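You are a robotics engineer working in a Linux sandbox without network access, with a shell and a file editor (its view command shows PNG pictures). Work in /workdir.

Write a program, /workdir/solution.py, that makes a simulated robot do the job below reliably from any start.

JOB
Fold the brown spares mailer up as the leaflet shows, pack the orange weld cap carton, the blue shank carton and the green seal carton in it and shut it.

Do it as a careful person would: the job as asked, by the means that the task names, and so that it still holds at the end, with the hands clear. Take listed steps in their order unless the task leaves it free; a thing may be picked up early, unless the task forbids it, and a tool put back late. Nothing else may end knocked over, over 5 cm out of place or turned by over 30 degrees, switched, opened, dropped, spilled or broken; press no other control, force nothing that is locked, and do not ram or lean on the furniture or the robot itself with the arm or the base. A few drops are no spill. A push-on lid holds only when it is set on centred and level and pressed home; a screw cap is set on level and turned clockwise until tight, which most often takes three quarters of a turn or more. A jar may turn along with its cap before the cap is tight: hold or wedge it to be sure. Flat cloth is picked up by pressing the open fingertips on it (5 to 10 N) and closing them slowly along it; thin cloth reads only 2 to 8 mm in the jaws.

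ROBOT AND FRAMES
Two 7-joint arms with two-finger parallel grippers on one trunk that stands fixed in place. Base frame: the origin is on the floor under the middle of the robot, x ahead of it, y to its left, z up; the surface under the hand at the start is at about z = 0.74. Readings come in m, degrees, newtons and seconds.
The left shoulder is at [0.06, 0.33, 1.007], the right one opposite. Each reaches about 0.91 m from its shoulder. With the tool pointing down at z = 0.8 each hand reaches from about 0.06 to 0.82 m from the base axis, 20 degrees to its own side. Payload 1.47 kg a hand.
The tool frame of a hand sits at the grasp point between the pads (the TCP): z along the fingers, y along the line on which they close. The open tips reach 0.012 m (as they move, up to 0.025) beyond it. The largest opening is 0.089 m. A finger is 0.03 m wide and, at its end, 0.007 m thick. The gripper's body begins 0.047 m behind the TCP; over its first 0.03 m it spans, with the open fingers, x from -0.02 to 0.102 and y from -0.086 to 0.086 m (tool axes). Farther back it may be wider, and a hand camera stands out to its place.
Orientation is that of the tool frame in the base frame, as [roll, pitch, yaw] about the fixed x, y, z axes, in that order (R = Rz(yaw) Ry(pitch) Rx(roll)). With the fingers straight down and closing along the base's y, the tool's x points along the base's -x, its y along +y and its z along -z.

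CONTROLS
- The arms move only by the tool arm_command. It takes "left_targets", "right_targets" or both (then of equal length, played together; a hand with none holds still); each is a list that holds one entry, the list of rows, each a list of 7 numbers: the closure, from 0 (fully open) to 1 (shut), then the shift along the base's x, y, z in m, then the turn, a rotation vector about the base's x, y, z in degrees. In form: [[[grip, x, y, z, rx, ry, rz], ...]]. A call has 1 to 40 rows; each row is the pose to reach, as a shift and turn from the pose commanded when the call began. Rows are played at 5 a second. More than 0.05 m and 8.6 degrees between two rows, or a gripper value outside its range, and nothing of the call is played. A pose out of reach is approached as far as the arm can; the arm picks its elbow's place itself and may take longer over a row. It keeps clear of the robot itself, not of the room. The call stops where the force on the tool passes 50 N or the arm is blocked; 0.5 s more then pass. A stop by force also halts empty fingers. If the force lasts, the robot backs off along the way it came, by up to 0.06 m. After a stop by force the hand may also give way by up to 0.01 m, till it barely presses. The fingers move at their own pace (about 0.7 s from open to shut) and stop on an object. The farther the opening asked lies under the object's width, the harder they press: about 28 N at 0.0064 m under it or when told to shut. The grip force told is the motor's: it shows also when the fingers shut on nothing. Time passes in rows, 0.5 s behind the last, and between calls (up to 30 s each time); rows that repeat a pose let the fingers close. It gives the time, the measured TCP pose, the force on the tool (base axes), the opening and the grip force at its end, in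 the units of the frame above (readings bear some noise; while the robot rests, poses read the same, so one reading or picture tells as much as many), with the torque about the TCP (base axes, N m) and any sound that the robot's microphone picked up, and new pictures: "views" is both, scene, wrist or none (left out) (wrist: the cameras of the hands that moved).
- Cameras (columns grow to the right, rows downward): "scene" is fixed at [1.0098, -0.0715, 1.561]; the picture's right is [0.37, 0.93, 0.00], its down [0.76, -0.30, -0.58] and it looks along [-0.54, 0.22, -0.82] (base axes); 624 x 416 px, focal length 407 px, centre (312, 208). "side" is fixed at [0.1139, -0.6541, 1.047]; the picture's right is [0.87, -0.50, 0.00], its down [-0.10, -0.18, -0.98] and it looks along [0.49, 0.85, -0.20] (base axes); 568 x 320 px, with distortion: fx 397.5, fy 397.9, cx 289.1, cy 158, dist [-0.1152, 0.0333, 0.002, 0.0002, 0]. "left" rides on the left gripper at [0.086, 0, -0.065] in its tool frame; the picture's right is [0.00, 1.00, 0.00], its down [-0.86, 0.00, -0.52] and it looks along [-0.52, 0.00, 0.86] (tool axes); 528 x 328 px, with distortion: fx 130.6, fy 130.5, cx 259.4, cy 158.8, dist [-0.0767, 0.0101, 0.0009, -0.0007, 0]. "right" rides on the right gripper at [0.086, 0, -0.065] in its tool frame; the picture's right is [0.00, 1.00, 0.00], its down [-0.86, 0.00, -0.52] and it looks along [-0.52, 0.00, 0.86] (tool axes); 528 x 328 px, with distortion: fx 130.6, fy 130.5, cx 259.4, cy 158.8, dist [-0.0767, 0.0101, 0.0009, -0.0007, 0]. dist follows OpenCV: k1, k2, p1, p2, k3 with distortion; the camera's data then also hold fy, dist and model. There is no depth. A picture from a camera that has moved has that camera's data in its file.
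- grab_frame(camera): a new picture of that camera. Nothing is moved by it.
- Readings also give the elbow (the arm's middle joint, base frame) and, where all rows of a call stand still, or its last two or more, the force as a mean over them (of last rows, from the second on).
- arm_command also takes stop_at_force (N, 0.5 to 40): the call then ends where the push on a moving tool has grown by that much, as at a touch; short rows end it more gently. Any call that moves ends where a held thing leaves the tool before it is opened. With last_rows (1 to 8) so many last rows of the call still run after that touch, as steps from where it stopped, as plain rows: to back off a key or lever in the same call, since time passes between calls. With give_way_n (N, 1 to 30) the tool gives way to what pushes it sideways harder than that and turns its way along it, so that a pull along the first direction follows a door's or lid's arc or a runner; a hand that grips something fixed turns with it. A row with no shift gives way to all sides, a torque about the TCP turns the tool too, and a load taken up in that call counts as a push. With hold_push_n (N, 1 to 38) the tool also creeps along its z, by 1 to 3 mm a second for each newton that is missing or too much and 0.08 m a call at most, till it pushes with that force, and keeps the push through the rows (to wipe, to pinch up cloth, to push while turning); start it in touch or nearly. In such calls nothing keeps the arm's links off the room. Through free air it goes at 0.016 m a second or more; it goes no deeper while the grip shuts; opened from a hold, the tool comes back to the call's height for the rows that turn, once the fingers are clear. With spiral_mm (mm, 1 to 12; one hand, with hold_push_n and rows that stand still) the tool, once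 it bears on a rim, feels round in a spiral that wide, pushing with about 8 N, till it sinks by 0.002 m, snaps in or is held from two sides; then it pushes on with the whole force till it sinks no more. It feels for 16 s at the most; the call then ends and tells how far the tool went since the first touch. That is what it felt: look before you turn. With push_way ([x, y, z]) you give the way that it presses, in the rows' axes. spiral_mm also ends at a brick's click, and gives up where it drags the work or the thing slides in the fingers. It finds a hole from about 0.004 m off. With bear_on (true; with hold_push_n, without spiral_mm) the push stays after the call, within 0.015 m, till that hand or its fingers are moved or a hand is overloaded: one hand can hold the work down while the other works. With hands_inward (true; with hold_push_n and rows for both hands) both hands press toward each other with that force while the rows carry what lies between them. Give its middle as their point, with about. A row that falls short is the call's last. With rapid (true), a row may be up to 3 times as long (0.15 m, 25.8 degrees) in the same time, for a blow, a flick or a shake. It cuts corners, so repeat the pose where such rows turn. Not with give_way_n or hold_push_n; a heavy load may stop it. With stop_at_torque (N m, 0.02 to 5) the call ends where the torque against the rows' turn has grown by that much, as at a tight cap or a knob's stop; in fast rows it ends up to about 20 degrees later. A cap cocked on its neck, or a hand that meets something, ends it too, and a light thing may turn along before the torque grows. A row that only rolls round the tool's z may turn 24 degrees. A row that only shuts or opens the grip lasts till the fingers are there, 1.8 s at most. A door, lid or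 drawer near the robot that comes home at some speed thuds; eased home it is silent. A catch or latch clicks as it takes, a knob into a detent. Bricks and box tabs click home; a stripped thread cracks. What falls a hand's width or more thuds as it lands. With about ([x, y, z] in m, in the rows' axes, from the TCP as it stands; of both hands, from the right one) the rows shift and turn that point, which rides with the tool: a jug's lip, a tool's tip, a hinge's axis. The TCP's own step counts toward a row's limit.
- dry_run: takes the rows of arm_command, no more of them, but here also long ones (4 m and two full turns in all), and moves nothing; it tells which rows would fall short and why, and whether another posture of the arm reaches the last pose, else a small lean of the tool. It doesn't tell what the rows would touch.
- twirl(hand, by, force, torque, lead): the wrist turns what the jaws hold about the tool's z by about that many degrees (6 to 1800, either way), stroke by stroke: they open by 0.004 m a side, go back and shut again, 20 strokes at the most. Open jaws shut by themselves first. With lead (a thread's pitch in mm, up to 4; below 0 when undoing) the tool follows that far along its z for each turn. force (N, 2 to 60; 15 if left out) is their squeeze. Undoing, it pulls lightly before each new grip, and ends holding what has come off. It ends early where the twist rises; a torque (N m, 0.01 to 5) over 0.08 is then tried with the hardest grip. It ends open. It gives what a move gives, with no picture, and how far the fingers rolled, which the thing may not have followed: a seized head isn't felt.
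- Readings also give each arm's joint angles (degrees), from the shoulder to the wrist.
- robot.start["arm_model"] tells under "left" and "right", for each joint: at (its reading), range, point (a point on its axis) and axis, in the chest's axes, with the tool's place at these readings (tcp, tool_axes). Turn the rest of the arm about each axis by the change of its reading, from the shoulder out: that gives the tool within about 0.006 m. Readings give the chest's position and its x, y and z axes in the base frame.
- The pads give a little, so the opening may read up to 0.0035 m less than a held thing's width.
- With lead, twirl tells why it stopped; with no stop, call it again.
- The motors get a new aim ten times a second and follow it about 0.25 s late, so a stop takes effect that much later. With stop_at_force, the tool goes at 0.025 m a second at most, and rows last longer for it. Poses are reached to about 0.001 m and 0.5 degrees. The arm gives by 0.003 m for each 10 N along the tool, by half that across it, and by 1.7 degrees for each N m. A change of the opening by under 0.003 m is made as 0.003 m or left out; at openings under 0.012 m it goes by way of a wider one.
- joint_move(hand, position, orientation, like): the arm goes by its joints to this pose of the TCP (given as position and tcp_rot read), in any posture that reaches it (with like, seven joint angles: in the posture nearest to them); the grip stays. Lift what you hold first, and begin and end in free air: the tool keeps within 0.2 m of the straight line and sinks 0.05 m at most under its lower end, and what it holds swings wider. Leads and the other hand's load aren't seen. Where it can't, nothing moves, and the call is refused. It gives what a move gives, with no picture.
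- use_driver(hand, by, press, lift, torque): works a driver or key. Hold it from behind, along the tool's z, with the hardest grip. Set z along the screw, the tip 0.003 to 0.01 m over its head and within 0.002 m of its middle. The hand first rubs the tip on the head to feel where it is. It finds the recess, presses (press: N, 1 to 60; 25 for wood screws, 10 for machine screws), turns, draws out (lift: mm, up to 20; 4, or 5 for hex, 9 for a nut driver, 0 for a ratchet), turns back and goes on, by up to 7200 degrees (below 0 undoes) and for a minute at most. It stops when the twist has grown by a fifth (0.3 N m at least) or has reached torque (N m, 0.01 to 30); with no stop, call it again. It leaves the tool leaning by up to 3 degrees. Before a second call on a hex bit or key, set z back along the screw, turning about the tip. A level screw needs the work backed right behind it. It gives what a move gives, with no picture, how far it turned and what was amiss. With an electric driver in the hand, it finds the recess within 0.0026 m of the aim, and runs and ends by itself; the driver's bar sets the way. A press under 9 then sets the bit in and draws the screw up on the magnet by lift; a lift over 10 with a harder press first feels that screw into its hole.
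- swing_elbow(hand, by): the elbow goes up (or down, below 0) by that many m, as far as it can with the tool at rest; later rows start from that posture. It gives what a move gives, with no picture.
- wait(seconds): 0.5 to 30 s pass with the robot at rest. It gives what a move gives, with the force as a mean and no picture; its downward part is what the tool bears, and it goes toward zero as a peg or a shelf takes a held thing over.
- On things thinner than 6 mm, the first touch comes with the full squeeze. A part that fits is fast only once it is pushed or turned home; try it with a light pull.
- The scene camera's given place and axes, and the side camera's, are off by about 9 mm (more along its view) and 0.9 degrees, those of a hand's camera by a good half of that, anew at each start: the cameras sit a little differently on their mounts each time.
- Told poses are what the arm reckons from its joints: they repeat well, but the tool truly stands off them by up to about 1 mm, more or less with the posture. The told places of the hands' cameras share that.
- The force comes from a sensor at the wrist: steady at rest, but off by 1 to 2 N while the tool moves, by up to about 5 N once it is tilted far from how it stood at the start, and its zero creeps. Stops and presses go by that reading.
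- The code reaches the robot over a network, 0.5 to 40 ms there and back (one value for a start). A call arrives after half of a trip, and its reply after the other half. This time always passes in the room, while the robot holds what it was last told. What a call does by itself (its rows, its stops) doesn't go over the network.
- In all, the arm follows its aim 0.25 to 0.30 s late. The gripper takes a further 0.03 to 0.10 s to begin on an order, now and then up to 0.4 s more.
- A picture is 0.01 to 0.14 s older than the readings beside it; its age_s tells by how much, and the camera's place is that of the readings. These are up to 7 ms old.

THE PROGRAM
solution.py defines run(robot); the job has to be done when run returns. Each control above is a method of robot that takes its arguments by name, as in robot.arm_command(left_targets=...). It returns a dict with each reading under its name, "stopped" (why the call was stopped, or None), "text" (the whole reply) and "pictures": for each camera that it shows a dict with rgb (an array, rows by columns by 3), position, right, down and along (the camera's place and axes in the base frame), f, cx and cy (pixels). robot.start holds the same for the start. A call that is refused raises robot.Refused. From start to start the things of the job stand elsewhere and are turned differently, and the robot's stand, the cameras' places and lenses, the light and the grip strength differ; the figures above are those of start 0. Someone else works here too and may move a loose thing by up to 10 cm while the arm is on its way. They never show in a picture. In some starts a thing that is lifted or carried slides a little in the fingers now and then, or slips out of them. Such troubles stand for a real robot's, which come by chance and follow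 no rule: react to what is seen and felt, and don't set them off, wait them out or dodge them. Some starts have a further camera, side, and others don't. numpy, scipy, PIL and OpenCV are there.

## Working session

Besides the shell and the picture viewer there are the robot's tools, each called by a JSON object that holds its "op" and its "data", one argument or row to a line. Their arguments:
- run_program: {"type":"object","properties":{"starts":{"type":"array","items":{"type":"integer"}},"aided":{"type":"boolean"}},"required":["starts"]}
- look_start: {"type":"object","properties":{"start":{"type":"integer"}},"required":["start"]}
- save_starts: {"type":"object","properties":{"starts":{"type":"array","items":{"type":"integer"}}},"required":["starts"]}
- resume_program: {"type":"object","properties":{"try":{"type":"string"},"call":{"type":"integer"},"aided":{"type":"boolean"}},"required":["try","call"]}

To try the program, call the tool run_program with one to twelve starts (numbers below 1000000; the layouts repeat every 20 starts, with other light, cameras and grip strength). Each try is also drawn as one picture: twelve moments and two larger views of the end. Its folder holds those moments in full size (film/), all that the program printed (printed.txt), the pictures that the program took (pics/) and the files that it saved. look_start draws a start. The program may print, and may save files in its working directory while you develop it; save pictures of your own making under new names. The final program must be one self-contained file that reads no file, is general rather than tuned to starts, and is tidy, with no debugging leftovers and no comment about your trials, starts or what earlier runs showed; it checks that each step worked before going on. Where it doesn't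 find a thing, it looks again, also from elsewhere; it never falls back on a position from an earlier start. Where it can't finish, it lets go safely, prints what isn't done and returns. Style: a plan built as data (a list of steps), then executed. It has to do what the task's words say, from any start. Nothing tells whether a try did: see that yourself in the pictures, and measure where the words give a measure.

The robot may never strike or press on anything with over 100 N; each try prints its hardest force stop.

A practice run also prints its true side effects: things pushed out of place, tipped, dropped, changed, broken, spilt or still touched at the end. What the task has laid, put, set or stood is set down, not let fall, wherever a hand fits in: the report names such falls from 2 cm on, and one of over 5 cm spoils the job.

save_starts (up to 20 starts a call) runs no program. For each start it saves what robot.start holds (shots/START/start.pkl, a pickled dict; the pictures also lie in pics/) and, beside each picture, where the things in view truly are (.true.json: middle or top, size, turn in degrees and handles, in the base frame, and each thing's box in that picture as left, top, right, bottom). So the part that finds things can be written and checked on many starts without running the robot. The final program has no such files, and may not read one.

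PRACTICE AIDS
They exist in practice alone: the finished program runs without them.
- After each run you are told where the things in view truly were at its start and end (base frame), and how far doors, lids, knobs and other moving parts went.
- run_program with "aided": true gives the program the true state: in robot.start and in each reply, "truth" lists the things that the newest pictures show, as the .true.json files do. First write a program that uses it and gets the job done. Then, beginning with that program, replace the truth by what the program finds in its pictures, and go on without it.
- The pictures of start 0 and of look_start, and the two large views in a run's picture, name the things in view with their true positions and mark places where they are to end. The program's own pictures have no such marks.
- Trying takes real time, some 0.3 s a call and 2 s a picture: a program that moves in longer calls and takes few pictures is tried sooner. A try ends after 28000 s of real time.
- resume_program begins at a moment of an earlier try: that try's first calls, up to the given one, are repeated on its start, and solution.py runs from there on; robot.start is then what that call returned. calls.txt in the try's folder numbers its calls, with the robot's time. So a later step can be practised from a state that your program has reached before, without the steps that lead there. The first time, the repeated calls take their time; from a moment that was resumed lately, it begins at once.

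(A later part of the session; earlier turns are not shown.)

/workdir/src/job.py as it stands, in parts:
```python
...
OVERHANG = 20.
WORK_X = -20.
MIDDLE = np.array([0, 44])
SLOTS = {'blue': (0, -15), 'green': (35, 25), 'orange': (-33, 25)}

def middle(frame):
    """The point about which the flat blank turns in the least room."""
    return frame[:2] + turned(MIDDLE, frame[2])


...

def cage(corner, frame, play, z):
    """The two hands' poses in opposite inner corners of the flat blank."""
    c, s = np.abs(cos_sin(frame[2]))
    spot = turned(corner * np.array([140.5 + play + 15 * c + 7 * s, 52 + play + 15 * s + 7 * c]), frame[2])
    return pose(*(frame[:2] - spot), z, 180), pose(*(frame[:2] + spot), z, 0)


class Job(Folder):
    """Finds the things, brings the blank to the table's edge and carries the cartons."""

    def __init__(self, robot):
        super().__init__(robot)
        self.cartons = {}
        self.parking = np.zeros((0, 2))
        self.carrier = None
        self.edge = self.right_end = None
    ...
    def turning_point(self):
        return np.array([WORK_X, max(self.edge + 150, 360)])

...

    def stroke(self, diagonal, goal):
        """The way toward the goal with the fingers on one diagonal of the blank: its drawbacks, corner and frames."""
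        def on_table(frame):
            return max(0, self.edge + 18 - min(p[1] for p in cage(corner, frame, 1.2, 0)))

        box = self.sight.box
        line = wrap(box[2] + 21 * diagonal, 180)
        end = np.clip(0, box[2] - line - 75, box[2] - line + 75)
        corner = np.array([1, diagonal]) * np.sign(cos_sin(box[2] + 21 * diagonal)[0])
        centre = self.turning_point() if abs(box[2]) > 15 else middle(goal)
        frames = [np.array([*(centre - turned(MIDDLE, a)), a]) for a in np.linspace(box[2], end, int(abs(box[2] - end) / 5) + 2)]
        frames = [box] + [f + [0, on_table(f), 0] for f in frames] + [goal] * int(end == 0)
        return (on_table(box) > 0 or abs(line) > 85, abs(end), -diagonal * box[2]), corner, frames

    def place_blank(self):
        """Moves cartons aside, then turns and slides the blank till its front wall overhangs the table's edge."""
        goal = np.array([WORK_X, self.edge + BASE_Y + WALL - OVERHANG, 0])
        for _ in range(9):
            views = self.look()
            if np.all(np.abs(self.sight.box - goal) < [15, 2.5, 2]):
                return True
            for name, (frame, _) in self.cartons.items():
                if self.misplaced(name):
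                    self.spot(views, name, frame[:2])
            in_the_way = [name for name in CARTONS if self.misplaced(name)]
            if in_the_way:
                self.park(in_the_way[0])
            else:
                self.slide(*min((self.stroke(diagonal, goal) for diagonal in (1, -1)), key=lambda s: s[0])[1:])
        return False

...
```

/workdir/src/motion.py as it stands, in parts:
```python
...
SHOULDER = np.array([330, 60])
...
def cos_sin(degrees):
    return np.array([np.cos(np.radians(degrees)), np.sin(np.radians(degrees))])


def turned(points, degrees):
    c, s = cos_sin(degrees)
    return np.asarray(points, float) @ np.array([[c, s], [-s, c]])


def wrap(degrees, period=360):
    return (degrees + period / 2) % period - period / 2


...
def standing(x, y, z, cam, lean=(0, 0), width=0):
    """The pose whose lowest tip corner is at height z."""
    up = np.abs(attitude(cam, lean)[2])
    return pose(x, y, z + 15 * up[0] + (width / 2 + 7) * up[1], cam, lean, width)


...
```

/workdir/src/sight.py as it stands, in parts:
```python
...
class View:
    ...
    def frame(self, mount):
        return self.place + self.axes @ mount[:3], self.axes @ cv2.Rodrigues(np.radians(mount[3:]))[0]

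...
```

```bash
cd /workdir && cat src/dev.py src/fake.py D L X src/ov.py solution.py; ls runs | tail -20
```

```text
import sys,os,glob,pickle,builtins,traceback
import numpy as np
from motion import *
import job,fold
np.set_printoptions(precision=1,suppress=True,linewidth=200)
_f=open('log.txt','a')
def print(*a): builtins.print(*a,file=_f,flush=True)
job.print=lambda t: print('  T:',t.split(': ',1)[-1][:70])
NM={'blue':'blue shank carton','green':'green seal carton','orange':'orange weld cap carton'}
def key(n):
    w=n.split(); sd={'left':-1,'right':1}.get(w[0])
    if not sd: return w[0]
    return {'wall top':'top','inner wall':'inner','outer wall':'outer','lid wing':'wing'}.get(' '.join(w[1:]),' '.join(w[1:])),sd
def ab(k): return k if isinstance(k,str) else 'lr'[k[1]>0]+''.join(x[0] for x in k[0].split())
def tb(m): return np.array([-m['centre'][1]*1000,m['centre'][0]*1000,wrap(m['yaw']+90)])
class Rb:
    upto=0
    def __init__(s,rb,n): s.rb=rb; s.n=n; s.start=rb.start; s.Refused=rb.Refused; s.truth={}; s.take(rb.start)
    def take(s,r):
        for t in r.get('truth') or []: s.truth[t['name'].replace('brown spares mailer ','')]=t
    def __getattr__(s,k):
        def f(**kw):
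            s.n+=1
            if s.n<=s.upto: return {**s.start,'stopped':None,'text':''}
            r=getattr(s.rb,k)(**kw)
            if k=='grab_frame': s.take(r)
            if r.get('heard'): print('  heard',s.n,r['heard'])
            for l in r['text'].split('\n'):
                if 'short' in l: print('  !',s.n,l[:200])
            if r.get('stopped') and not ('held thing' in r['stopped'] and 'pack' not in s.what and 'bring' not in s.what) and not 'stop_at_force' in kw: print('  stop',s.n,r['stopped'][:60],*[TO_BASE.T@r[h+'_ft_force'] for h in HANDS])
            return r
        return f
class Dev(job.Job):
    loud=()
    def views(s,hands=HANDS):
        s.robot.truth={}; return super().views(hands)
    def tang(s): return {key(n):t['now'] for n,t in s.robot.truth.items() if 'now' in t}
    def looked(s,views,q):
        m=s.robot.truth.get('brown spares mailer'); T=s.tang(); S=s.sight; A=S.angles
        want=job.PLAN[s.k].creases or {}
        ks=[k for k in job.PANELS if k!='base' and (k in want and k[0] not in ('top',) or abs(T.get(k,A.get(k,0))-A.get(k,0))>7 and not (k[0] in('outer','top','inner','front ear','back ear') and s.k>8) or k in('front','back') and s.k in(8,10))]
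        o=' '.join(f"{ab(k)}={A.get(k,0):.0f}"+(f"/{T[k]:.0f}" if k in T else '') for k in ks)
        e=np.r_[(S.box-tb(m))[:2],wrap(S.box[2]-tb(m)[2])] if m else np.zeros(3)
        print(f'[{s.robot.n}] q={q:.2f}',np.int32(np.round(S.box)),f"err{e}" if np.abs(e).max()>1.6 else '',o, *[f'{h[0]}q3={s.arms.reply[h+"_joint angles"][2]:.0f}' for h in HANDS if abs(s.arms.reply[h+"_joint angles"][2])>45])
        pickle.dump((views,s.sight,s.robot.truth),open(f'look{s.robot.n}.pkl','wb')) if s.keep else None
    def spotted(s,name):
        t=s.robot.truth.get(NM[name]); f,size=s.cartons[name]
        e=np.r_[(f-tb(t))[:2],wrap(f[2]-tb(t)[2],180)] if t else np.zeros(3)
        if s.k==1 or np.abs(e).max()>3 or tuple(size)!=job.CARTONS[name]: print(f'[{s.robot.n}]',name,np.int32(np.round(f)),size if tuple(size)!=job.CARTONS[name] else '',f"err{e}" if np.abs(e).max()>3 else '')
    def note(s,lab,cams=None):
        if s.robot.n<s.robot.upto or not (s.loud is True or lab in s.loud or s.step in s.loud): return
        A=s.arms; o=''
        if s.aided:
            s.views(cams or (('right',) if s.side>0 else ('left',))); m=s.robot.truth.get('brown spares mailer')
            if m: o=f"d{tb(m)-s.sight.box} t{m['tilt']} "
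            o+=' '.join(f'{ab(k)}={v:.0f}' for k,v in s.tang().items() if abs(v)>1.5 and not (k[0] in('outer','top','inner') and s.k>10) and not (k[0].endswith('ear') and s.k>8 and abs(v-90)<2))
        print(f'[{s.robot.n}]',lab,o,'|',*[f"{h[0]} e{A.measured(h,width=A.aim[h][6])[:3]-A.aim[h][:3]} F{A.force(h)}"+(f" w{A.width(h):.1f}/{A.reply[h+'_grip_force']:.0f}" if A.width(h)>.5 else '')+(f" q3={A.reply[h+'_joint angles'][2]:.0f}" if abs(A.reply[h+'_joint angles'][2])>45 else '') for h in HANDS])
def main(robot,resume=None,stop=99,only=None,cls=None,upto=0,**kw):
    rb=Rb(robot,0); j=(cls or Dev)(rb); k0=0; hist={}; j.keep=False
    if resume:
        hist=pickle.load(open(glob.glob(f'/workdir/runs/{resume[0]:03d}_*/hist.pkl' if isinstance(resume[0],int) else f'/workdir/runs/{resume[0]}/hist.pkl')[0],'rb')); k0=resume[1]
        rb.n,a,d=hist[k0]; j.__dict__.update(d); j.arms.__dict__.update(a)
    rb.upto=upto; ts=Arms.take_stock
    if upto: Arms.take_stock=lambda a: ts(a) if rb.n>upto else None
    j.__dict__.update(kw); j.aided=bool(rb.truth) or bool(resume)
    for k in list(only or range(k0,len(job.PLAN)))+[99]:
        hist[k]=pickle.loads(pickle.dumps((rb.n,{a:b for a,b in j.arms.__dict__.items() if a in('aim','top')},{a:b for a,b in j.__dict__.items() if a not in('robot','arms','loud','keep')})))
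        pickle.dump(hist,open('hist.pkl','wb'))
        if k>=stop or k==99: print(f'== stop {k} @{rb.n}'); break
        st=job.PLAN[k]; rb.what=st.what; print(f'=={k} {st.action.__name__[:10]} @{rb.n}')
        j.k=k; j.step=st.action.__name__; j.side=st.args[0] if st.args and st.args[0] in (1,-1) else 1
        try: ok=j.carry_out(st)
        except SystemExit: return
        except Exception: print(traceback.format_exc(-2)[-500:]); return
        if k==0: print(' top',round(j.arms.top,1))
        if k==1: print(' edge',round(j.edge,1),round(j.right_end)); j.looked([],0); [j.spotted(n) for n in j.cartons]
        if not ok: print('FAILED',st.what); return
"""offline reach check: python3 fake.py"""
import sys,pickle,numpy as np
from scipy.spatial.transform import Rotation as Ro
from lab import Arm,T
from motion import *
import job
st=pickle.load(open('/workdir/shots/11/start.pkl','rb'))
class Fake:
    class Refused(Exception): pass
    def __init__(s):
        s.A={h:Arm(st['arm_model'][h],np.array([0,0,1.007])) for h in HANDS}
        s.q={h:np.array(st[h+'_joint angles']) for h in HANDS}
        s.M={h:T(np.array(st[h+'_position'])*1000,Ro.from_euler('xyz',st[h+'_tcp_rot'],degrees=True).as_matrix()) for h in HANDS}
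        s.w={h:88.8 for h in HANDS}; s.start=s.rep(); s.n=0; s.reset()
    def reset(s): s.stat={h:[] for h in HANDS}; s.bad=[]
    def rep(s):
        r={'stopped':None,'text':''}
        for h in HANDS:
            r[h+'_position']=s.M[h][:3,3]/1000; r[h+'_tcp_rot']=Ro.from_matrix(s.M[h][:3,:3]).as_euler('xyz',degrees=True); r[h+'_grip_width']=s.w[h]/1000; r[h+'_ft_force']=np.zeros(3); r[h+'_joint angles']=s.q[h]
        return r
    def joint_move(s,hand,position,orientation,like):
        s.M[hand]=T(np.array(position)*1000,Ro.from_euler('xyz',orientation,degrees=True).as_matrix())
        s.q[hand],ok=s.A[hand].ik(s.M[hand],like)
        if not ok: s.bad.append((hand,'jm'))
        return s.rep()
    def arm_command(s,**k):
        s.n+=1
        for h in HANDS:
            if h+'_targets' not in k: continue
            C=s.M[h]; rows=k[h+'_targets'][0]; prev=C
            for i,r in enumerate(rows):
                M=T(C[:3,3]+np.array(r[1:4])*1000,Ro.from_rotvec(r[4:],degrees=True).as_matrix()@C[:3,:3])
                if np.linalg.norm(M[:3,3]-prev[:3,3])>50 or np.degrees(Ro.from_matrix(M[:3,:3]@prev[:3,:3].T).magnitude())>8.6: s.bad.append((h,'long row',s.n))
                prev=M; s.M[h]=M; s.w[h]=(1-r[0])*88.8
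                if i%2 and i<len(rows)-1: continue
                q0=s.q[h]; q,ok=s.A[h].ik(M,q0)
                if not ok or np.abs(q-q0).max()>100: s.bad.append((h,s.n,i,np.round(q).astype(int).tolist(),np.round(M[:3,3]).tolist()))
                s.q[h]=q; s.stat[h].append(q)
        return s.rep()
class J(job.Job):
    def note(s,*a,**k): pass
    def spotted(s,*a): pass
    def views(s,hands=HANDS): return []
    def spot(s,*a): return True
    def carry(s,name,hand,path): s.arms.move({hand:path})
    def look(s,*a): s.beside_box()
    def put(s,name,hand,place):
        super().put(name,hand,place); s.cartons[name]=(np.array([*place[:2],90.]),s.cartons[name][1]); s.log.append(f'{name}>{np.int32(place[:2])}')
    def slide(s,corner,frames):
        super().slide(corner,frames); s.log.append(f'slide{np.int32(corner)}>{frames[-1][2]:.0f} ymax{max(card_rims(f,{})[0][:,1].max() for f in frames[1:])-s.edge:.0f}')
    log=[]
from sight import *
EDGES={0:337,6:337,9:337,10:337,19:337,1:387,5:387,16:387,17:387,2:237,3:237,7:237,12:237,15:237,4:287,11:287,13:287,14:287,18:287,8:187}
def place(n):
    import vt
    T=vt.truth(n); st=pickle.load(open(f'/workdir/shots/{n}/start.pkl','rb'))
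    f=Fake(); j=J(f); j.edge=EDGES[n]; j.sight.box=vt.tbox(T['brown spares mailer']); j.log=[]
    j.right_end=Sight().table_edge([View(h,st['pictures'][h],740) for h in HANDS],(1,0),np.arange(250.,700),j.edge+np.arange(10.,350,5)) or 500
    for h,sd in zip(HANDS,(-1,1)): j.arms.swing(h,mirrored(pose(270,400,260,0),sd))
    for k,nm in (('blue','blue shank carton'),('green','green seal carton'),('orange','orange weld cap carton')):
        b=vt.tbox(T[nm]); j.cartons[k]=(b,np.array(CARTONS[k]))
    j.look=lambda *a: j.over_blank()
    try: ok=j.place_blank()
    except Trouble as e: ok=e
    n1=len(j.log); j.sight.box=np.array([-20,max(400,j.edge+99),0])
    for k in CARTONS: j.pack(k)
    print(n,round(j.right_end),ok,*j.log[:n1],'BAD %d'%len(f.bad) if f.bad else '',f.bad[:1] or '')
if sys.argv[1:2]==['place']:
    for n in range(20): place(n)
    sys.exit()
if __name__=='__main__':
    want=sys.argv[1:]
    for edge in (187,387):
        f=Fake(); j=J(f); j.edge=edge; j.sight.box=np.array([-20,edge+84.6,0])
        for h,sd in zip(HANDS,(-1,1)): j.arms.swing(h,mirrored(pose(270,400,260,0),sd))
        j.cartons={'blue':(np.array([320,edge+100.,90]),np.array((105,28,26))),'green':(np.array([-340,edge+80.,5]),np.array((48,38,20))),'orange':(np.array([-420,edge+180.,80]),np.array((56,38,26)))}
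        for sp in job.PLAN[3:]:
            name=sp.action.__name__
            for h in HANDS: f.q[h]=f.A[h].posture(f.M[h]) if f.A[h].posture(f.M[h]) is not None else f.q[h]
            f.reset(); sp.action(j,*sp.args); j.look()
            o=' '.join(f"{h[0]}: q4 {Q[:,3].min():.0f}..{Q[:,3].max():.0f} q5 {Q[:,4].min():.0f}..{Q[:,4].max():.0f} q6 {Q[:,5].min():.0f}..{Q[:,5].max():.0f} q7 {Q[:,6].min():.0f}..{Q[:,6].max():.0f}" for h in HANDS for Q in [np.array(f.stat[h])] if len(Q))
            if not want or name in want or f.bad: print(edge,name,*sp.args,o,'BAD %d'%len(f.bad) if f.bad else '',f.bad[:1] or '')
#!/bin/bash
# D "args of dev.main"
printf "import sys; sys.path.insert(0,'/workdir/src')\nimport dev\ndef run(robot): dev.main(robot,$1)\n" > /workdir/solution.py
#!/bin/bash
# L [count] [grep -v pattern]
for d in $(ls -d /workdir/runs/* | tail -${1:-1}); do echo; echo "#### $(basename $d)"; sed 's/  */ /g; s/\[ /[/g; s/ \]/]/g; s/ $//' $d/log.txt | grep -Ev "${2:-XXXX}" | awk '{ if ($0 ~ /^==/ || length($0)>70) printf "\n%s", $0; else printf " %s", $0 }'; done; echo
#!/bin/bash
printf "import sys; sys.path.insert(0,'/workdir/src')\nimport dev,ex\ndef run(robot): dev.main(robot,cls=ex.X,$1)\n" > /workdir/solution.py
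"""ov.py run look... : overlay"""
import sys
from vt import *
ims=[]
for n in sys.argv[2:]:
    V,S,T=pickle.load(open(glob.glob(f'/workdir/runs/{int(sys.argv[1]):03d}_*/look{n}.pkl')[0],'rb'))
    ims.append(np.hstack([overlay(v,S,2)[:,150:-150] for v in V]))
cv2.imwrite('/workdir/v/m.png',np.vstack(ims))
import sys; sys.path.insert(0,'/workdir/src')
import dev,ex
def run(robot): dev.main(robot,cls=ex.X,resume=('054_start3',7),stop=8,loud=True,upto=152)
047_start11
048_start11
049_start11
050_start11
051_start11
052_start11
053_start11
054_start0
054_start1
054_start13
054_start3
054_start4
054_start7
055_start7
056_start7
057_start4
058_start3
059_start3
060_start3
061_start3
```

```bash
cd /workdir && python3 - <<'E'
import re
s=open('src/job.py').read()
old=s[s.index("def cage("):s.index("class Job")]
new='''def overreach(side, point):
    """How far a point lies beyond the easy reach of an upright hand."""
    return max(0, np.hypot(*(point * [side, 1] - SHOULDER)) - REACH)


def cage(corner, frame, play, z):
    """The two hands' poses in opposite inner corners of the flat blank."""
    c, s = np.abs(cos_sin(frame[2]))
    spot = turned(corner * np.array([140.5 + play + 15 * c + 7 * s, 52 + play + 15 * s + 7 * c]), frame[2])
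    return [standing(*point, z, 90 - 90 * side, (0, -overreach(side, point) / 3.5))
            for side, point in ((-1, frame[:2] - spot), (1, frame[:2] + spot))]


'''
s=s.replace(old,new)
s=s.replace("WORK_X = -20.\n","WORK_X = -20.\nREACH = 705.\n")
old=s[s.index("    def stroke("):s.index("    def place_blank")]
new='''    def stroke(self, diagonal, goal):
        """The way toward the goal with the fingers on one diagonal of the blank: its drawbacks, corner and frames."""
        def off_table(frame, margin):
            return max(0, self.edge + margin - min(p[1] for p in cage(corner, frame, 1.2, 0)))

        box = self.sight.box
        line = wrap(box[2] + 21 * diagonal, 180)
        end = np.clip(0, box[2] - line - 65, box[2] - line + 65)
        corner = np.array([1, diagonal]) * np.sign(cos_sin(box[2] + 21 * diagonal)[0])
        centre = self.turning_point() if abs(box[2]) > 15 else middle(goal)
        frames = [np.array([*(centre - turned(MIDDLE, a)), a]) for a in np.linspace(box[2], end, int(abs(box[2] - end) / 5) + 2)]
        frames = [box] + [f + [0, off_table(f, 13), 0] for f in frames] + [goal] * int(end == 0)
        lean = max(abs(p[5]) for p in cage(corner, box, 12, 0))
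        idle = abs(end) > max(1, abs(box[2]) - 4) and np.hypot(*(frames[-1] - box)[:2]) < 15
        return (off_table(box, -5) > 0 or abs(line) > 85 or idle, lean // 6, abs(end), abs(line) > 50, -diagonal * box[2]), corner, frames

'''
s=s.replace(old,new)
open('src/job.py','w').write(s)
E
sed -i "s/s.log.append(f'slide{np.int32(corner)}>/s.log.append(f'{frames[0][2]:.0f}slide{np.int32(corner)}L{max(abs(p[5]) for f in frames for p in job.cage(corner,f,1.2,0)):.0f}>/" src/fake.py; cd src; python3 fake.py place 2>&1 | cut -c1-260
```

```text
0 381 True blue>[280 582] green>[-400  482] orange>[-460  582] 25slide[1 1]L0>0 ymax395  
1 367 True blue>[280 482] green>[-340  582] orange>[-440  582] 147slide[-1 -1]L0>94 ymax370 94slide[ 1 -1]L0>0 ymax370  
2 382 True orange>[-340  482] 102slide[ 1 -1]L0>0 ymax381  
3 473 True blue>[360 307] green>[-340  457] 176slide[-1 -1]L0>94 ymax370 94slide[ 1 -1]L0>0 ymax370  
4 420 True blue>[280 382] -134slide[-1  1]L0>-94 ymax370 -94slide[1 1]L0>0 ymax370  
5 496 True green>[-340  457] -163slide[-1  1]L0>-94 ymax370 -94slide[1 1]L0>0 ymax370  
6 469 True green>[-340  582] orange>[-340  407] 127slide[-1 -1]L0>94 ymax370 94slide[ 1 -1]L0>0 ymax370  
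7 429 True orange>[-340  432] 75slide[ 1 -1]L0>0 ymax368  
8 421 True blue>[280 332] -16slide[ 1 -1]L0>0 ymax391  
9 390 True blue>[280 582] green>[-340  457] 75slide[ 1 -1]L0>0 ymax368  
10 439 True blue>[290 557] green>[-440  582] orange>[-340  507] 160slide[-1 -1]L0>94 ymax370 94slide[ 1 -1]L0>0 ymax370  
11 468 True green>[-360  557] -9slide[ 1 -1]L0>0 ymax359  
12 381 True blue>[280 332] green>[-340  382] -7slide[ 1 -1]L0>0 ymax353  
13 381 True blue>[280 357] 159slide[-1 -1]L0>94 ymax370 94slide[ 1 -1]L0>0 ymax370  
14 478 True green>[-340  407] orange>[-360  557] -48slide[1 1]L0>0 ymax368  
15 444 True blue>[280 332] green>[-340  457] orange>[-440  507] 141slide[-1 -1]L0>94 ymax370 94slide[ 1 -1]L0>0 ymax370  
16 483 True green>[-340  532] orange>[-440  582] -26slide[ 1 -1]L0>0 ymax397  
17 420 True orange>[-420  582] 136slide[-1 -1]L0>94 ymax370 94slide[ 1 -1]L0>0 ymax370  
18 383 True blue>[280 557] green>[-340  482] orange>[-340  357] -28slide[ 1 -1]L0>0 ymax399  
19 379 True blue>[280 507] 53slide[ 1 -1]L0>0 ymax368  
```

```bash
cd /workdir && python3 - <<'E'
s=open('src/job.py').read()
s=s.replace("        idle = abs(end) > max(1, abs(box[2]) - 4) and np.hypot(*(frames[-1] - box)[:2]) < 15\n","")
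s=s.replace("abs(line) > 85 or idle, lean // 6, abs(end), abs(line) > 50,","abs(line) > 85, lean // 6, abs(end), abs(line) > 40,")
open('src/job.py','w').write(s)
E
cd src; python3 fake.py place 2>&1 | grep -o 'ymax[0-9]*\|BAD.*' | tr '\n' ' '; python3 fake.py x; cd ..; ./D "keep=True"; nproc; free -g | head -2
```

```text
ymax368 ymax370 ymax370 ymax381 ymax370 ymax370 ymax370 ymax370 ymax370 ymax370 ymax370 ymax370 ymax368 ymax391 ymax368 ymax370 ymax370 ymax359 ymax353 ymax370 ymax370 ymax368 ymax370 ymax370 ymax368 ymax370 ymax370 ymax368 ymax368 2
               total        used        free      shared  buff/cache   available
Mem:               3           0           3           0           0           3
```

{"op": "run_program", "data": {
  "starts": [0,1,3,7,13,19],
  "aided": true
}}

```text
start 0: the program ran to its end; ended at 756 s after 355 calls; force stops 0; side effects: none; picture: runs/062_start0/film.png
truly, at the start (base frame, m): brown spares mailer middle [0.462, 0.14, 0.741], turned -65.0 degrees; orange weld cap carton middle [0.619, 0.367, 0.753], turned -116.0 degrees; brown spares mailer inside top [0.466, 0.142, 0.743], turned -65.0 degrees; blue shank carton middle [0.59, -0.204, 0.753], turned 149.0 degrees; green seal carton middle [0.472, 0.367, 0.75], turned -35.0 degrees; brown spares mailer left inner wall middle [0.389, 0.3, 0.741], turned to 0.0 degrees (shut 90.0, open 0.0); brown spares mailer left wall top middle [0.401, 0.275, 0.741], turned to 0.0 degrees (shut 90.0, open 0.0); brown spares mailer left back ear middle [0.486, 0.276, 0.741], turned to 0.0 degrees (shut 90.0, open 0.0); brown spares mailer left outer wall middle [0.413, 0.248, 0.741], turned to -0.0 degrees (shut 90.0, open 0.0); brown spares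 mailer right front ear middle [0.439, 0.004, 0.741], turned to -0.0 degrees (shut 90.0, open 0.0); brown spares mailer left lid wing middle [0.565, 0.297, 0.741], turned to 0.0 degrees (shut 90.0, open 0.0); brown spares mailer left front ear middle [0.344, 0.211, 0.741], turned to -0.0 degrees (shut 90.0, open 0.0); brown spares mailer right wall top middle [0.524, 0.006, 0.741], turned to 0.0 degrees (shut 90.0, open 0.0); brown spares mailer right inner wall middle [0.536, -0.02, 0.741], turned to 0.0 degrees (shut 90.0, open 0.0); brown spares mailer right outer wall middle [0.512, 0.032, 0.741], turned to -0.0 degrees (shut 90.0, open 0.0); brown spares mailer front wall middle [0.39, 0.107, 0.741], turned to 0.0 degrees (shut 90.0, open 0.0)
truly, at the end (base frame, m): brown spares mailer middle [0.435, 0.018, 0.741], turned -90.0 degrees; orange weld cap carton middle [0.462, 0.052, 0.756], turned -90.0 degrees; brown spares mailer inside top [0.439, 0.018, 0.743], turned -90.0 degrees; blue shank carton middle [0.422, 0.018, 0.756], turned 90.0 degrees; green seal carton middle [0.457, -0.017, 0.753], turned -89.0 degrees; brown spares mailer left wall top middle [0.436, 0.109, 0.793], turned to 90.4 degrees (shut 90.0, open 0.0); brown spares mailer right wall top middle [0.435, -0.072, 0.792], turned to 92.6 degrees (shut 90.0, open 0.0); brown spares mailer left outer wall middle [0.436, 0.112, 0.767], turned to 89.4 degrees (shut 90.0, open 0.0); brown spares mailer right outer wall middle [0.435, -0.075, 0.767], turned to 89.5 degrees (shut 90.0, open 0.0); brown spares mailer left lid wing middle [0.436, 0.101, 0.772], turned to 88.7 degrees (shut 90.0, open 0.0); brown spares mailer right lid wing middle [0.435, -0.064, 0.772], turned to 88.9 degrees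 (shut 90.0, open 0.0); brown spares mailer left inner wall middle [0.436, 0.105, 0.767], turned to 88.8 degrees (shut 90.0, open 0.0); brown spares mailer right inner wall middle [0.435, -0.068, 0.767], turned to 86.6 degrees (shut 90.0, open 0.0); brown spares mailer left front ear middle [0.405, 0.109, 0.766], turned to 89.4 degrees (shut 90.0, open 0.0); brown spares mailer right front ear middle [0.404, -0.072, 0.766], turned to 89.4 degrees (shut 90.0, open 0.0); brown spares mailer right back ear middle [0.465, -0.072, 0.765], turned to 89.5 degrees (shut 90.0, open 0.0)
truly, parts that move: brown spares mailer left inner wall turns from 90 (shut) to 0 (open) degrees: 0 at the start, 0 to 110.3 on the way, 88.8 at the end; brown spares mailer left wall top turns from 90 (shut) to 0 (open) degrees: 0 at the start, -0.2 to 98.7 on the way, 90.4 at the end; brown spares mailer left back ear turns from 90 (shut) to 0 (open) degrees: 0 at the start, -25 to 141 on the way, 89.5 at the end; brown spares mailer left outer wall turns from 90 (shut) to 0 (open) degrees: -0 at the start, -0 to 90.5 on the way, 89.4 at the end; brown spares mailer right front ear turns from 90 (shut) to 0 (open) degrees: -0 at the start, -33.7 to 145.5 on the way, 89.4 at the end; brown spares mailer left lid wing turns from 90 (shut) to 0 (open) degrees: 0 at the start, 0 to 148.1 on the way, 88.7 at the end; brown spares mailer left front ear turns from 90 (shut) to 0 (open) degrees: -0 at the start, -33.7 to 144.5 on the way, 89.4 at the end; brown spares mailer right wall top turns from 90 (shut) to 0 (open) degrees: 0 at the start, -0.2 to 99.2 on the way, 92.6 at the end

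start 1: the program ran to its end; ended at 176 s after 110 calls; force stops 0; side effects: none; picture: runs/062_start1/film.png
truly, at the start (base frame, m): brown spares mailer middle [0.683, 0.064, 0.741], turned 57.0 degrees; orange weld cap carton middle [0.723, 0.292, 0.753], turned -73.0 degrees; brown spares mailer inside top [0.679, 0.066, 0.743], turned 57.0 degrees; blue shank carton middle [0.488, -0.12, 0.753], turned 30.0 degrees; green seal carton middle [0.585, 0.33, 0.75], turned 127.0 degrees; brown spares mailer left inner wall middle [0.588, -0.085, 0.741], turned to 0.0 degrees (shut 90.0, open 0.0); brown spares mailer tuck flap middle [0.488, 0.189, 0.741], turned to -0.0 degrees (shut 90.0, open 0.0); brown spares mailer left wall top middle [0.603, -0.061, 0.741], turned to 0.0 degrees (shut 90.0, open 0.0); brown spares mailer left back ear middle [0.556, 0.01, 0.741], turned to 0.0 degrees (shut 90.0, open 0.0); brown spares mailer left outer wall middle [0.619, -0.037, 0.741], turned to -0.0 degrees (shut 90.0, open 0.0); brown spares mailer right lid wing middle [0.603, 0.234, 0.741], turned to 0.0 degrees (shut 90.0, open 0.0); brown spares mailer left lid wing middle [0.495, 0.065, 0.741], turned to 0.0 degrees (shut 90.0, open 0.0); brown spares mailer lid middle [0.55, 0.149, 0.741], turned to -0.0 degrees (shut 90.0, open 0.0); brown spares mailer left front ear middle [0.688, -0.074, 0.741], turned to -0.0 degrees (shut 90.0, open 0.0); brown spares mailer back wall middle [0.616, 0.107, 0.741], turned to -0.0 degrees (shut 90.0, open 0.0); brown spares mailer right back ear middle [0.678, 0.201, 0.741], turned to 0.0 degrees (shut 90.0, open 0.0)
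truly, at the end (base frame, m): brown spares mailer middle [0.683, 0.064, 0.742], turned 57.0 degrees; orange weld cap carton middle [0.723, 0.292, 0.753], turned -73.0 degrees; brown spares mailer inside top [0.68, 0.066, 0.743], turned 57.0 degrees; blue shank carton middle [0.481, -0.28, 0.753], turned 0.0 degrees; green seal carton middle [0.581, 0.341, 0.75], turned 0.0 degrees; brown spares mailer tuck flap middle [0.488, 0.189, 0.741], turned to 0.0 degrees (shut 90.0, open 0.0); brown spares mailer lid middle [0.55, 0.149, 0.742], turned to 0.0 degrees (shut 90.0, open 0.0); brown spares mailer right lid wing middle [0.603, 0.234, 0.742], turned to 0.0 degrees (shut 90.0, open 0.0); brown spares mailer left lid wing middle [0.495, 0.065, 0.742], turned to 0.0 degrees (shut 90.0, open 0.0); brown spares mailer left inner wall middle [0.588, -0.085, 0.742], turned to -0.0 degrees (shut 90.0, open 0.0); brown spares mailer back wall middle [0.616, 0.107, 0.742], turned to -0.0 degrees (shut 90.0, open 0.0); brown spares mailer right back ear middle [0.678, 0.202, 0.742], turned to 0.0 degrees (shut 90.0, open 0.0); brown spares mailer left wall top middle [0.603, -0.061, 0.742], turned to -0.0 degrees (shut 90.0, open 0.0); brown spares mailer left back ear middle [0.556, 0.01, 0.742], turned to 0.0 degrees (shut 90.0, open 0.0); brown spares mailer left outer wall middle [0.619, -0.036, 0.742], turned to 0.0 degrees (shut 90.0, open 0.0); brown spares mailer left front ear middle [0.688, -0.074, 0.742], turned to 0.0 degrees (shut 90.0, open 0.0)
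truly, parts that move: brown spares mailer left inner wall turns from 90 (shut) to 0 (open) degrees: 0 at the start, 0 to 0 on the way, -0 at the end; brown spares mailer tuck flap turns from 90 (shut) to 0 (open) degrees: -0 at the start, -0 to -0 on the way, 0 at the end; brown spares mailer left wall top turns from 90 (shut) to 0 (open) degrees: 0 at the start, 0 to 0 on the way, -0 at the end; brown spares mailer left back ear turns from 90 (shut) to 0 (open) degrees: 0 at the start, 0 to 0 on the way, 0 at the end; brown spares mailer left outer wall turns from 90 (shut) to 0 (open) degrees: -0 at the start, -0 to -0 on the way, 0 at the end; brown spares mailer right lid wing turns from 90 (shut) to 0 (open) degrees: 0 at the start, 0 to 0 on the way, 0 at the end; brown spares mailer left lid wing turns from 90 (shut) to 0 (open) degrees: 0 at the start, 0 to 0 on the way, 0 at the end; brown spares mailer lid turns from 90 (shut) to 0 (open) degrees: -0 at the start, -0 to -0 on the way, 0 at the end

start 3: the program ran to its end; ended at 163 s after 95 calls; force stops 3, the hardest at 56 N; side effects: none; picture: runs/062_start3/film.png
truly, at the start (base frame, m): brown spares mailer middle [0.472, -0.154, 0.741], turned 86.0 degrees; orange weld cap carton middle [0.332, 0.345, 0.753], turned 154.0 degrees; brown spares mailer inside top [0.468, -0.154, 0.743], turned 86.0 degrees; blue shank carton middle [0.346, -0.324, 0.753], turned -52.0 degrees; green seal carton middle [0.347, 0.097, 0.75], turned -91.0 degrees; brown spares mailer right inner wall middle [0.486, 0.022, 0.741], turned to 0.0 degrees (shut 90.0, open 0.0); brown spares mailer right wall top middle [0.484, -0.007, 0.741], turned to 0.0 degrees (shut 90.0, open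 0.0); brown spares mailer right outer wall middle [0.482, -0.035, 0.741], turned to -0.0 degrees (shut 90.0, open 0.0); brown spares mailer right back ear middle [0.403, -0.035, 0.741], turned to 0.0 degrees (shut 90.0, open 0.0); brown spares mailer left back ear middle [0.386, -0.261, 0.741], turned to 0.0 degrees (shut 90.0, open 0.0); brown spares mailer back wall middle [0.393, -0.148, 0.741], turned to -0.0 degrees (shut 90.0, open 0.0); brown spares mailer left outer wall middle [0.463, -0.273, 0.741], turned to -0.0 degrees (shut 90.0, open 0.0); brown spares mailer left wall top middle [0.461, -0.301, 0.741], turned to 0.0 degrees (shut 90.0, open 0.0); brown spares mailer left lid wing middle [0.306, -0.242, 0.741], turned to 0.0 degrees (shut 90.0, open 0.0); brown spares mailer right front ear middle [0.559, -0.047, 0.741], turned to -0.0 degrees (shut 90.0, open 0.0); brown spares mailer lid middle [0.315, -0.142, 0.741], turned to -0.0 degrees (shut 90.0, open 0.0)
truly, at the end (base frame, m): brown spares mailer middle [0.387, -0.024, 0.742], turned 3.0 degrees; orange weld cap carton middle [0.332, 0.345, 0.753], turned 154.0 degrees; brown spares mailer inside top [0.387, -0.02, 0.743], turned 3.0 degrees; blue shank carton middle [0.306, -0.36, 0.753], turned 0.0 degrees; green seal carton middle [0.456, 0.341, 0.75], turned 180.0 degrees; brown spares mailer left back ear middle [0.27, 0.049, 0.742], turned to 0.0 degrees (shut 90.0, open 0.0); brown spares mailer right front ear middle [0.504, -0.097, 0.742], turned to -0.0 degrees (shut 90.0, open 0.0); brown spares mailer left wall top middle [0.239, -0.031, 0.742], turned to 0.0 degrees (shut 90.0, open 0.0); brown spares mailer left inner wall middle [0.211, -0.033, 0.742], turned to 0.0 degrees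 (shut 90.0, open 0.0); brown spares mailer left outer wall middle [0.268, -0.03, 0.742], turned to -0.0 degrees (shut 90.0, open 0.0); brown spares mailer right wall top middle [0.535, -0.017, 0.742], turned to 0.1 degrees (shut 90.0, open 0.0); brown spares mailer right inner wall middle [0.563, -0.015, 0.742], turned to 0.0 degrees (shut 90.0, open 0.0); brown spares mailer right outer wall middle [0.506, -0.018, 0.742], turned to -0.0 degrees (shut 90.0, open 0.0); brown spares mailer left lid wing middle [0.279, 0.13, 0.742], turned to 0.0 degrees (shut 90.0, open 0.0); brown spares mailer back wall middle [0.383, 0.056, 0.742], turned to -0.0 degrees (shut 90.0, open 0.0); brown spares mailer front wall middle [0.391, -0.103, 0.742], turned to 0.0 degrees (shut 90.0, open 0.0)
truly, parts that move: brown spares mailer right inner wall turns from 90 (shut) to 0 (open) degrees: 0 at the start, 0 to 0 on the way, 0 at the end; brown spares mailer right wall top turns from 90 (shut) to 0 (open) degrees: 0 at the start, 0 to 0.1 on the way, 0.1 at the end; brown spares mailer right outer wall turns from 90 (shut) to 0 (open) degrees: -0 at the start, -0 to -0 on the way, -0 at the end; brown spares mailer right back ear turns from 90 (shut) to 0 (open) degrees: 0 at the start, 0 to 0 on the way, 0 at the end; brown spares mailer left back ear turns from 90 (shut) to 0 (open) degrees: 0 at the start, 0 to 0 on the way, 0 at the end; brown spares mailer back wall turns from 90 (shut) to 0 (open) degrees: -0 at the start, -0 to -0 on the way, -0 at the end; brown spares mailer left outer wall turns from 90 (shut) to 0 (open) degrees: -0 at the start, -0 to -0 on the way, -0 at the end; brown spares mailer left wall top turns from 90 (shut) to 0 (open) degrees: 0 at the start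, 0 to 0.1 on the way, 0 at the end

start 7: the program ran to its end; ended at 922 s after 239 calls; force stops 3, the hardest at 101 N; side effects: none; picture: runs/062_start7/film.png
truly, at the start (base frame, m): brown spares mailer middle [0.42, -0.09, 0.741], turned -15.0 degrees; orange weld cap carton middle [0.441, 0.254, 0.753], turned -138.0 degrees; brown spares mailer inside top [0.421, -0.086, 0.743], turned -15.0 degrees; blue shank carton middle [0.303, -0.371, 0.753], turned -129.0 degrees; green seal carton middle [0.298, 0.343, 0.75], turned 10.0 degrees; brown spares mailer tuck flap middle [0.482, 0.134, 0.741], turned to -0.0 degrees (shut 90.0, open 0.0); brown spares mailer front wall middle [0.399, -0.166, 0.741], turned to 0.0 degrees (shut 90.0, open 0.0); brown spares mailer lid middle [0.462, 0.062, 0.741], turned to -0.0 degrees (shut 90.0, open 0.0); brown spares mailer left lid wing middle [0.365, 0.09, 0.741], turned to 0.0 degrees (shut 90.0, open 0.0); brown spares mailer right front ear middle [0.508, -0.195, 0.741], turned to -0.0 degrees (shut 90.0, open 0.0); brown spares mailer right outer wall middle [0.534, -0.121, 0.741], turned to -0.0 degrees (shut 90.0, open 0.0); brown spares mailer right wall top middle [0.562, -0.129, 0.741], turned to 0.0 degrees (shut 90.0, open 0.0); brown spares mailer left front ear middle [0.29, -0.135, 0.741], turned to -0.0 degrees (shut 90.0, open 0.0); brown spares mailer back wall middle [0.441, -0.013, 0.741], turned to -0.0 degrees (shut 90.0, open 0.0); brown spares mailer right lid wing middle [0.559, 0.037, 0.741], turned to 0.0 degrees (shut 90.0, open 0.0); brown spares mailer left back ear middle [0.331, 0.016, 0.741], turned to 0.0 degrees (shut 90.0, open 0.0)
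truly, at the end (base frame, m): brown spares mailer middle [0.401, 0.027, 0.741], turned -90.0 degrees; orange weld cap carton middle [0.432, 0.341, 0.753], turned 179.0 degrees; brown spares mailer inside top [0.405, 0.027, 0.743], turned -90.0 degrees; blue shank carton middle [0.303, -0.371, 0.753], turned -129.0 degrees; green seal carton middle [0.298, 0.343, 0.75], turned 10.0 degrees; brown spares mailer left inner wall middle [0.401, 0.138, 0.796], turned to 60.0 degrees (shut 90.0, open 0.0); brown spares mailer left wall top middle [0.401, 0.159, 0.779], turned to 45.5 degrees (shut 90.0, open 0.0); brown spares mailer left lid wing middle [0.464, 0.128, 0.846], turned to 0.2 degrees (shut 90.0, open 0.0); brown spares mailer right lid wing middle [0.465, -0.073, 0.846], turned to 0.0 degrees (shut 90.0, open 0.0); brown spares mailer right inner wall middle [0.402, -0.149, 0.743], turned to 0.2 degrees (shut 90.0, open 0.0); brown spares mailer left outer wall middle [0.401, 0.139, 0.759], turned to 41.5 degrees (shut 90.0, open 0.0); brown spares mailer right wall top middle [0.402, -0.121, 0.742], turned to 0.3 degrees (shut 90.0, open 0.0); brown spares mailer left back ear middle [0.434, 0.12, 0.768], turned to 82.1 degrees (shut 90.0, open 0.0); brown spares mailer left front ear middle [0.37, 0.118, 0.766], turned to 86.1 degrees (shut 90.0, open 0.0); brown spares mailer right back ear middle [0.435, -0.066, 0.768], turned to 82.0 degrees (shut 90.0, open 0.0); brown spares mailer right front ear middle [0.371, -0.064, 0.766], turned to 87.8 degrees (shut 90.0, open 0.0)
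truly, parts that move: brown spares mailer tuck flap turns from 90 (shut) to 0 (open) degrees: -0 at the start, -0 to 1.2 on the way, 1 at the end; brown spares mailer front wall turns from 90 (shut) to 0 (open) degrees: 0 at the start, -0.1 to 152.6 on the way, 92.7 at the end; brown spares mailer lid turns from 90 (shut) to 0 (open) degrees: -0 at the start, -0 to 1.4 on the way, 0.5 at the end; brown spares mailer left lid wing turns from 90 (shut) to 0 (open) degrees: 0 at the start, 0 to 0.2 on the way, 0.2 at the end; brown spares mailer right front ear turns from 90 (shut) to 0 (open) degrees: -0 at the start, -51.5 to 149.5 on the way, 87.8 at the end; brown spares mailer right outer wall turns from 90 (shut) to 0 (open) degrees: -0 at the start, -0 to 1.8 on the way, 0.9 at the end; brown spares mailer right wall top turns from 90 (shut) to 0 (open) degrees: 0 at the start, -0.1 to 1.2 on the way, 0.3 at the end; brown spares mailer left front ear turns from 90 (shut) to 0 (open) degrees: -0 at the start, -51.5 to 146.4 on the way, 86.1 at the end

start 13: the program ran to its end; ended at 130 s after 77 calls; force stops 3, the hardest at 52 N; side effects: none; picture: runs/062_start13/film.png
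truly, at the start (base frame, m): brown spares mailer middle [0.488, 0.122, 0.741], turned 69.0 degrees; orange weld cap carton middle [0.359, 0.365, 0.753], turned 163.0 degrees; brown spares mailer inside top [0.485, 0.124, 0.743], turned 69.0 degrees; blue shank carton middle [0.365, -0.078, 0.753], turned -40.0 degrees; green seal carton middle [0.417, 0.435, 0.75], turned 3.0 degrees; brown spares mailer right inner wall middle [0.551, 0.287, 0.741], turned to 0.0 degrees (shut 90.0, open 0.0); brown spares mailer right back ear middle [0.456, 0.256, 0.741], turned to 0.0 degrees (shut 90.0, open 0.0); brown spares mailer right wall top middle [0.541, 0.261, 0.741], turned to 0.0 degrees (shut 90.0, open 0.0); brown spares mailer left inner wall middle [0.426, -0.042, 0.741], turned to 0.0 degrees (shut 90.0, open 0.0); brown spares mailer left wall top middle [0.436, -0.016, 0.741], turned to 0.0 degrees (shut 90.0, open 0.0); brown spares mailer left outer wall middle [0.446, 0.011, 0.741], turned to -0.0 degrees (shut 90.0, open 0.0); brown spares mailer right lid wing middle [0.376, 0.272, 0.741], turned to 0.0 degrees (shut 90.0, open 0.0); brown spares mailer left back ear middle [0.375, 0.044, 0.741], turned to 0.0 degrees (shut 90.0, open 0.0); brown spares mailer right outer wall middle [0.531, 0.234, 0.741], turned to -0.0 degrees (shut 90.0, open 0.0); brown spares mailer left front ear middle [0.521, -0.011, 0.741], turned to -0.0 degrees (shut 90.0, open 0.0); brown spares mailer left lid wing middle [0.305, 0.085, 0.741], turned to 0.0 degrees (shut 90.0, open 0.0)
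truly, at the end (base frame, m): brown spares mailer middle [0.43, -0.026, 0.742], turned 1.0 degrees; orange weld cap carton middle [0.359, 0.365, 0.753], turned 163.0 degrees; brown spares mailer inside top [0.43, -0.022, 0.743], turned 1.0 degrees; blue shank carton middle [0.356, -0.28, 0.753], turned 0.0 degrees; green seal carton middle [0.417, 0.435, 0.75], turned 3.0 degrees; brown spares mailer left back ear middle [0.316, 0.051, 0.742], turned to 0.0 degrees (shut 90.0, open 0.0); brown spares mailer right front ear middle [0.544, -0.103, 0.742], turned to 0.0 degrees (shut 90.0, open 0.0); brown spares mailer left wall top middle [0.282, -0.027, 0.741], turned to -0.0 degrees (shut 90.0, open 0.0); brown spares mailer left inner wall middle [0.254, -0.027, 0.742], turned to 0.0 degrees (shut 90.0, open 0.0); brown spares mailer left outer wall middle [0.311, -0.027, 0.742], turned to -0.0 degrees (shut 90.0, open 0.0); brown spares mailer right wall top middle [0.578, -0.024, 0.742], turned to 0.0 degrees (shut 90.0, open 0.0); brown spares mailer right inner wall middle [0.606, -0.024, 0.742], turned to 0.0 degrees (shut 90.0, open 0.0); brown spares mailer right outer wall middle [0.549, -0.024, 0.742], turned to -0.0 degrees (shut 90.0, open 0.0); brown spares mailer left lid wing middle [0.328, 0.132, 0.742], turned to 0.0 degrees (shut 90.0, open 0.0); brown spares mailer back wall middle [0.429, 0.054, 0.742], turned to -0.0 degrees (shut 90.0, open 0.0); brown spares mailer front wall middle [0.431, -0.105, 0.742], turned to -0.0 degrees (shut 90.0, open 0.0)
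truly, parts that move: brown spares mailer right inner wall turns from 90 (shut) to 0 (open) degrees: 0 at the start, 0 to 0 on the way, 0 at the end; brown spares mailer right back ear turns from 90 (shut) to 0 (open) degrees: 0 at the start, 0 to 0 on the way, 0 at the end; brown spares mailer right wall top turns from 90 (shut) to 0 (open) degrees: 0 at the start, 0 to 0 on the way, 0 at the end; brown spares mailer left inner wall turns from 90 (shut) to 0 (open) degrees: 0 at the start, 0 to 0 on the way, 0 at the end; brown spares mailer left wall top turns from 90 (shut) to 0 (open) degrees: 0 at the start, 0 to 0 on the way, -0 at the end; brown spares mailer left outer wall turns from 90 (shut) to 0 (open) degrees: -0 at the start, -0 to -0 on the way, -0 at the end; brown spares mailer right lid wing turns from 90 (shut) to 0 (open) degrees: 0 at the start, 0 to 0 on the way, 0 at the end; brown spares mailer left back ear turns from 90 (shut) to 0 (open) degrees: 0 at the start, 0 to 0 on the way, 0 at the end

start 19: the program ran to its end; ended at 835 s after 228 calls; force stops 0; side effects: none; picture: runs/062_start19/film.png
truly, at the start (base frame, m): brown spares mailer middle [0.604, 0.067, 0.741], turned -37.0 degrees; orange weld cap carton middle [0.453, 0.512, 0.753], turned -141.0 degrees; brown spares mailer inside top [0.606, 0.07, 0.743], turned -37.0 degrees; blue shank carton middle [0.511, -0.156, 0.753], turned 178.0 degrees; green seal carton middle [0.553, 0.328, 0.75], turned 93.0 degrees; brown spares mailer front wall middle [0.556, 0.003, 0.741], turned to 0.0 degrees (shut 90.0, open 0.0); brown spares mailer left front ear middle [0.466, 0.073, 0.741], turned to -0.0 degrees (shut 90.0, open 0.0); brown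 spares mailer right front ear middle [0.647, -0.064, 0.741], turned to -0.0 degrees (shut 90.0, open 0.0); brown spares mailer left outer wall middle [0.509, 0.138, 0.741], turned to -0.0 degrees (shut 90.0, open 0.0); brown spares mailer left wall top middle [0.486, 0.156, 0.741], turned to 0.0 degrees (shut 90.0, open 0.0); brown spares mailer left inner wall middle [0.464, 0.173, 0.741], turned to 0.0 degrees (shut 90.0, open 0.0); brown spares mailer right outer wall middle [0.699, -0.005, 0.741], turned to -0.0 degrees (shut 90.0, open 0.0); brown spares mailer right wall top middle [0.722, -0.023, 0.741], turned to 0.0 degrees (shut 90.0, open 0.0); brown spares mailer right inner wall middle [0.745, -0.04, 0.741], turned to 0.0 degrees (shut 90.0, open 0.0); brown spares mailer left back ear middle [0.561, 0.197, 0.741], turned to 0.0 degrees (shut 90.0, open 0.0); brown spares mailer back wall middle [0.652, 0.13, 0.741], turned to -0.0 degrees (shut 90.0, open 0.0)
truly, at the end (base frame, m): brown spares mailer middle [0.433, 0.016, 0.741], turned -89.0 degrees; orange weld cap carton middle [0.453, 0.512, 0.753], turned -141.0 degrees; brown spares mailer inside top [0.437, 0.016, 0.743], turned -89.0 degrees; blue shank carton middle [0.508, -0.28, 0.753], turned 180.0 degrees; green seal carton middle [0.553, 0.328, 0.75], turned 93.0 degrees; brown spares mailer left inner wall middle [0.431, 0.127, 0.796], turned to 60.0 degrees (shut 90.0, open 0.0); brown spares mailer left wall top middle [0.431, 0.147, 0.779], turned to 45.2 degrees (shut 90.0, open 0.0); brown spares mailer left lid wing middle [0.496, 0.118, 0.846], turned to 0.2 degrees (shut 90.0, open 0.0); brown spares mailer right lid wing middle [0.5, -0.083, 0.846], turned to 0.0 degrees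 (shut 90.0, open 0.0); brown spares mailer left outer wall middle [0.431, 0.128, 0.759], turned to 41.7 degrees (shut 90.0, open 0.0); brown spares mailer right inner wall middle [0.436, -0.16, 0.743], turned to 0.2 degrees (shut 90.0, open 0.0); brown spares mailer right wall top middle [0.436, -0.132, 0.742], turned to 0.4 degrees (shut 90.0, open 0.0); brown spares mailer left back ear middle [0.465, 0.11, 0.768], turned to 81.7 degrees (shut 90.0, open 0.0); brown spares mailer right back ear middle [0.468, -0.076, 0.768], turned to 82.4 degrees (shut 90.0, open 0.0); brown spares mailer right front ear middle [0.403, -0.077, 0.767], turned to 84.9 degrees (shut 90.0, open 0.0); brown spares mailer left front ear middle [0.4, 0.107, 0.767], turned to 84.8 degrees (shut 90.0, open 0.0)
truly, parts that move: brown spares mailer front wall turns from 90 (shut) to 0 (open) degrees: 0 at the start, 0 to 149.8 on the way, 87 at the end; brown spares mailer left front ear turns from 90 (shut) to 0 (open) degrees: -0 at the start, -40.7 to 145 on the way, 84.8 at the end; brown spares mailer right front ear turns from 90 (shut) to 0 (open) degrees: -0 at the start, -40.7 to 145.2 on the way, 84.9 at the end; brown spares mailer left outer wall turns from 90 (shut) to 0 (open) degrees: -0 at the start, -0 to 90.5 on the way, 41.7 at the end; brown spares mailer left wall top turns from 90 (shut) to 0 (open) degrees: 0 at the start, -0.2 to 82.4 on the way, 45.2 at the end; brown spares mailer left inner wall turns from 90 (shut) to 0 (open) degrees: 0 at the start, 0 to 110.7 on the way, 60 at the end; brown spares mailer right outer wall turns from 90 (shut) to 0 (open) degrees: -0 at the start, -0 to 2.4 on the way, 0.6 at the end; brown spares mailer right wall top turns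 from 90 (shut) to 0 (open) degrees: 0 at the start, -0.1 to 1 on the way, 0.4 at the end
```

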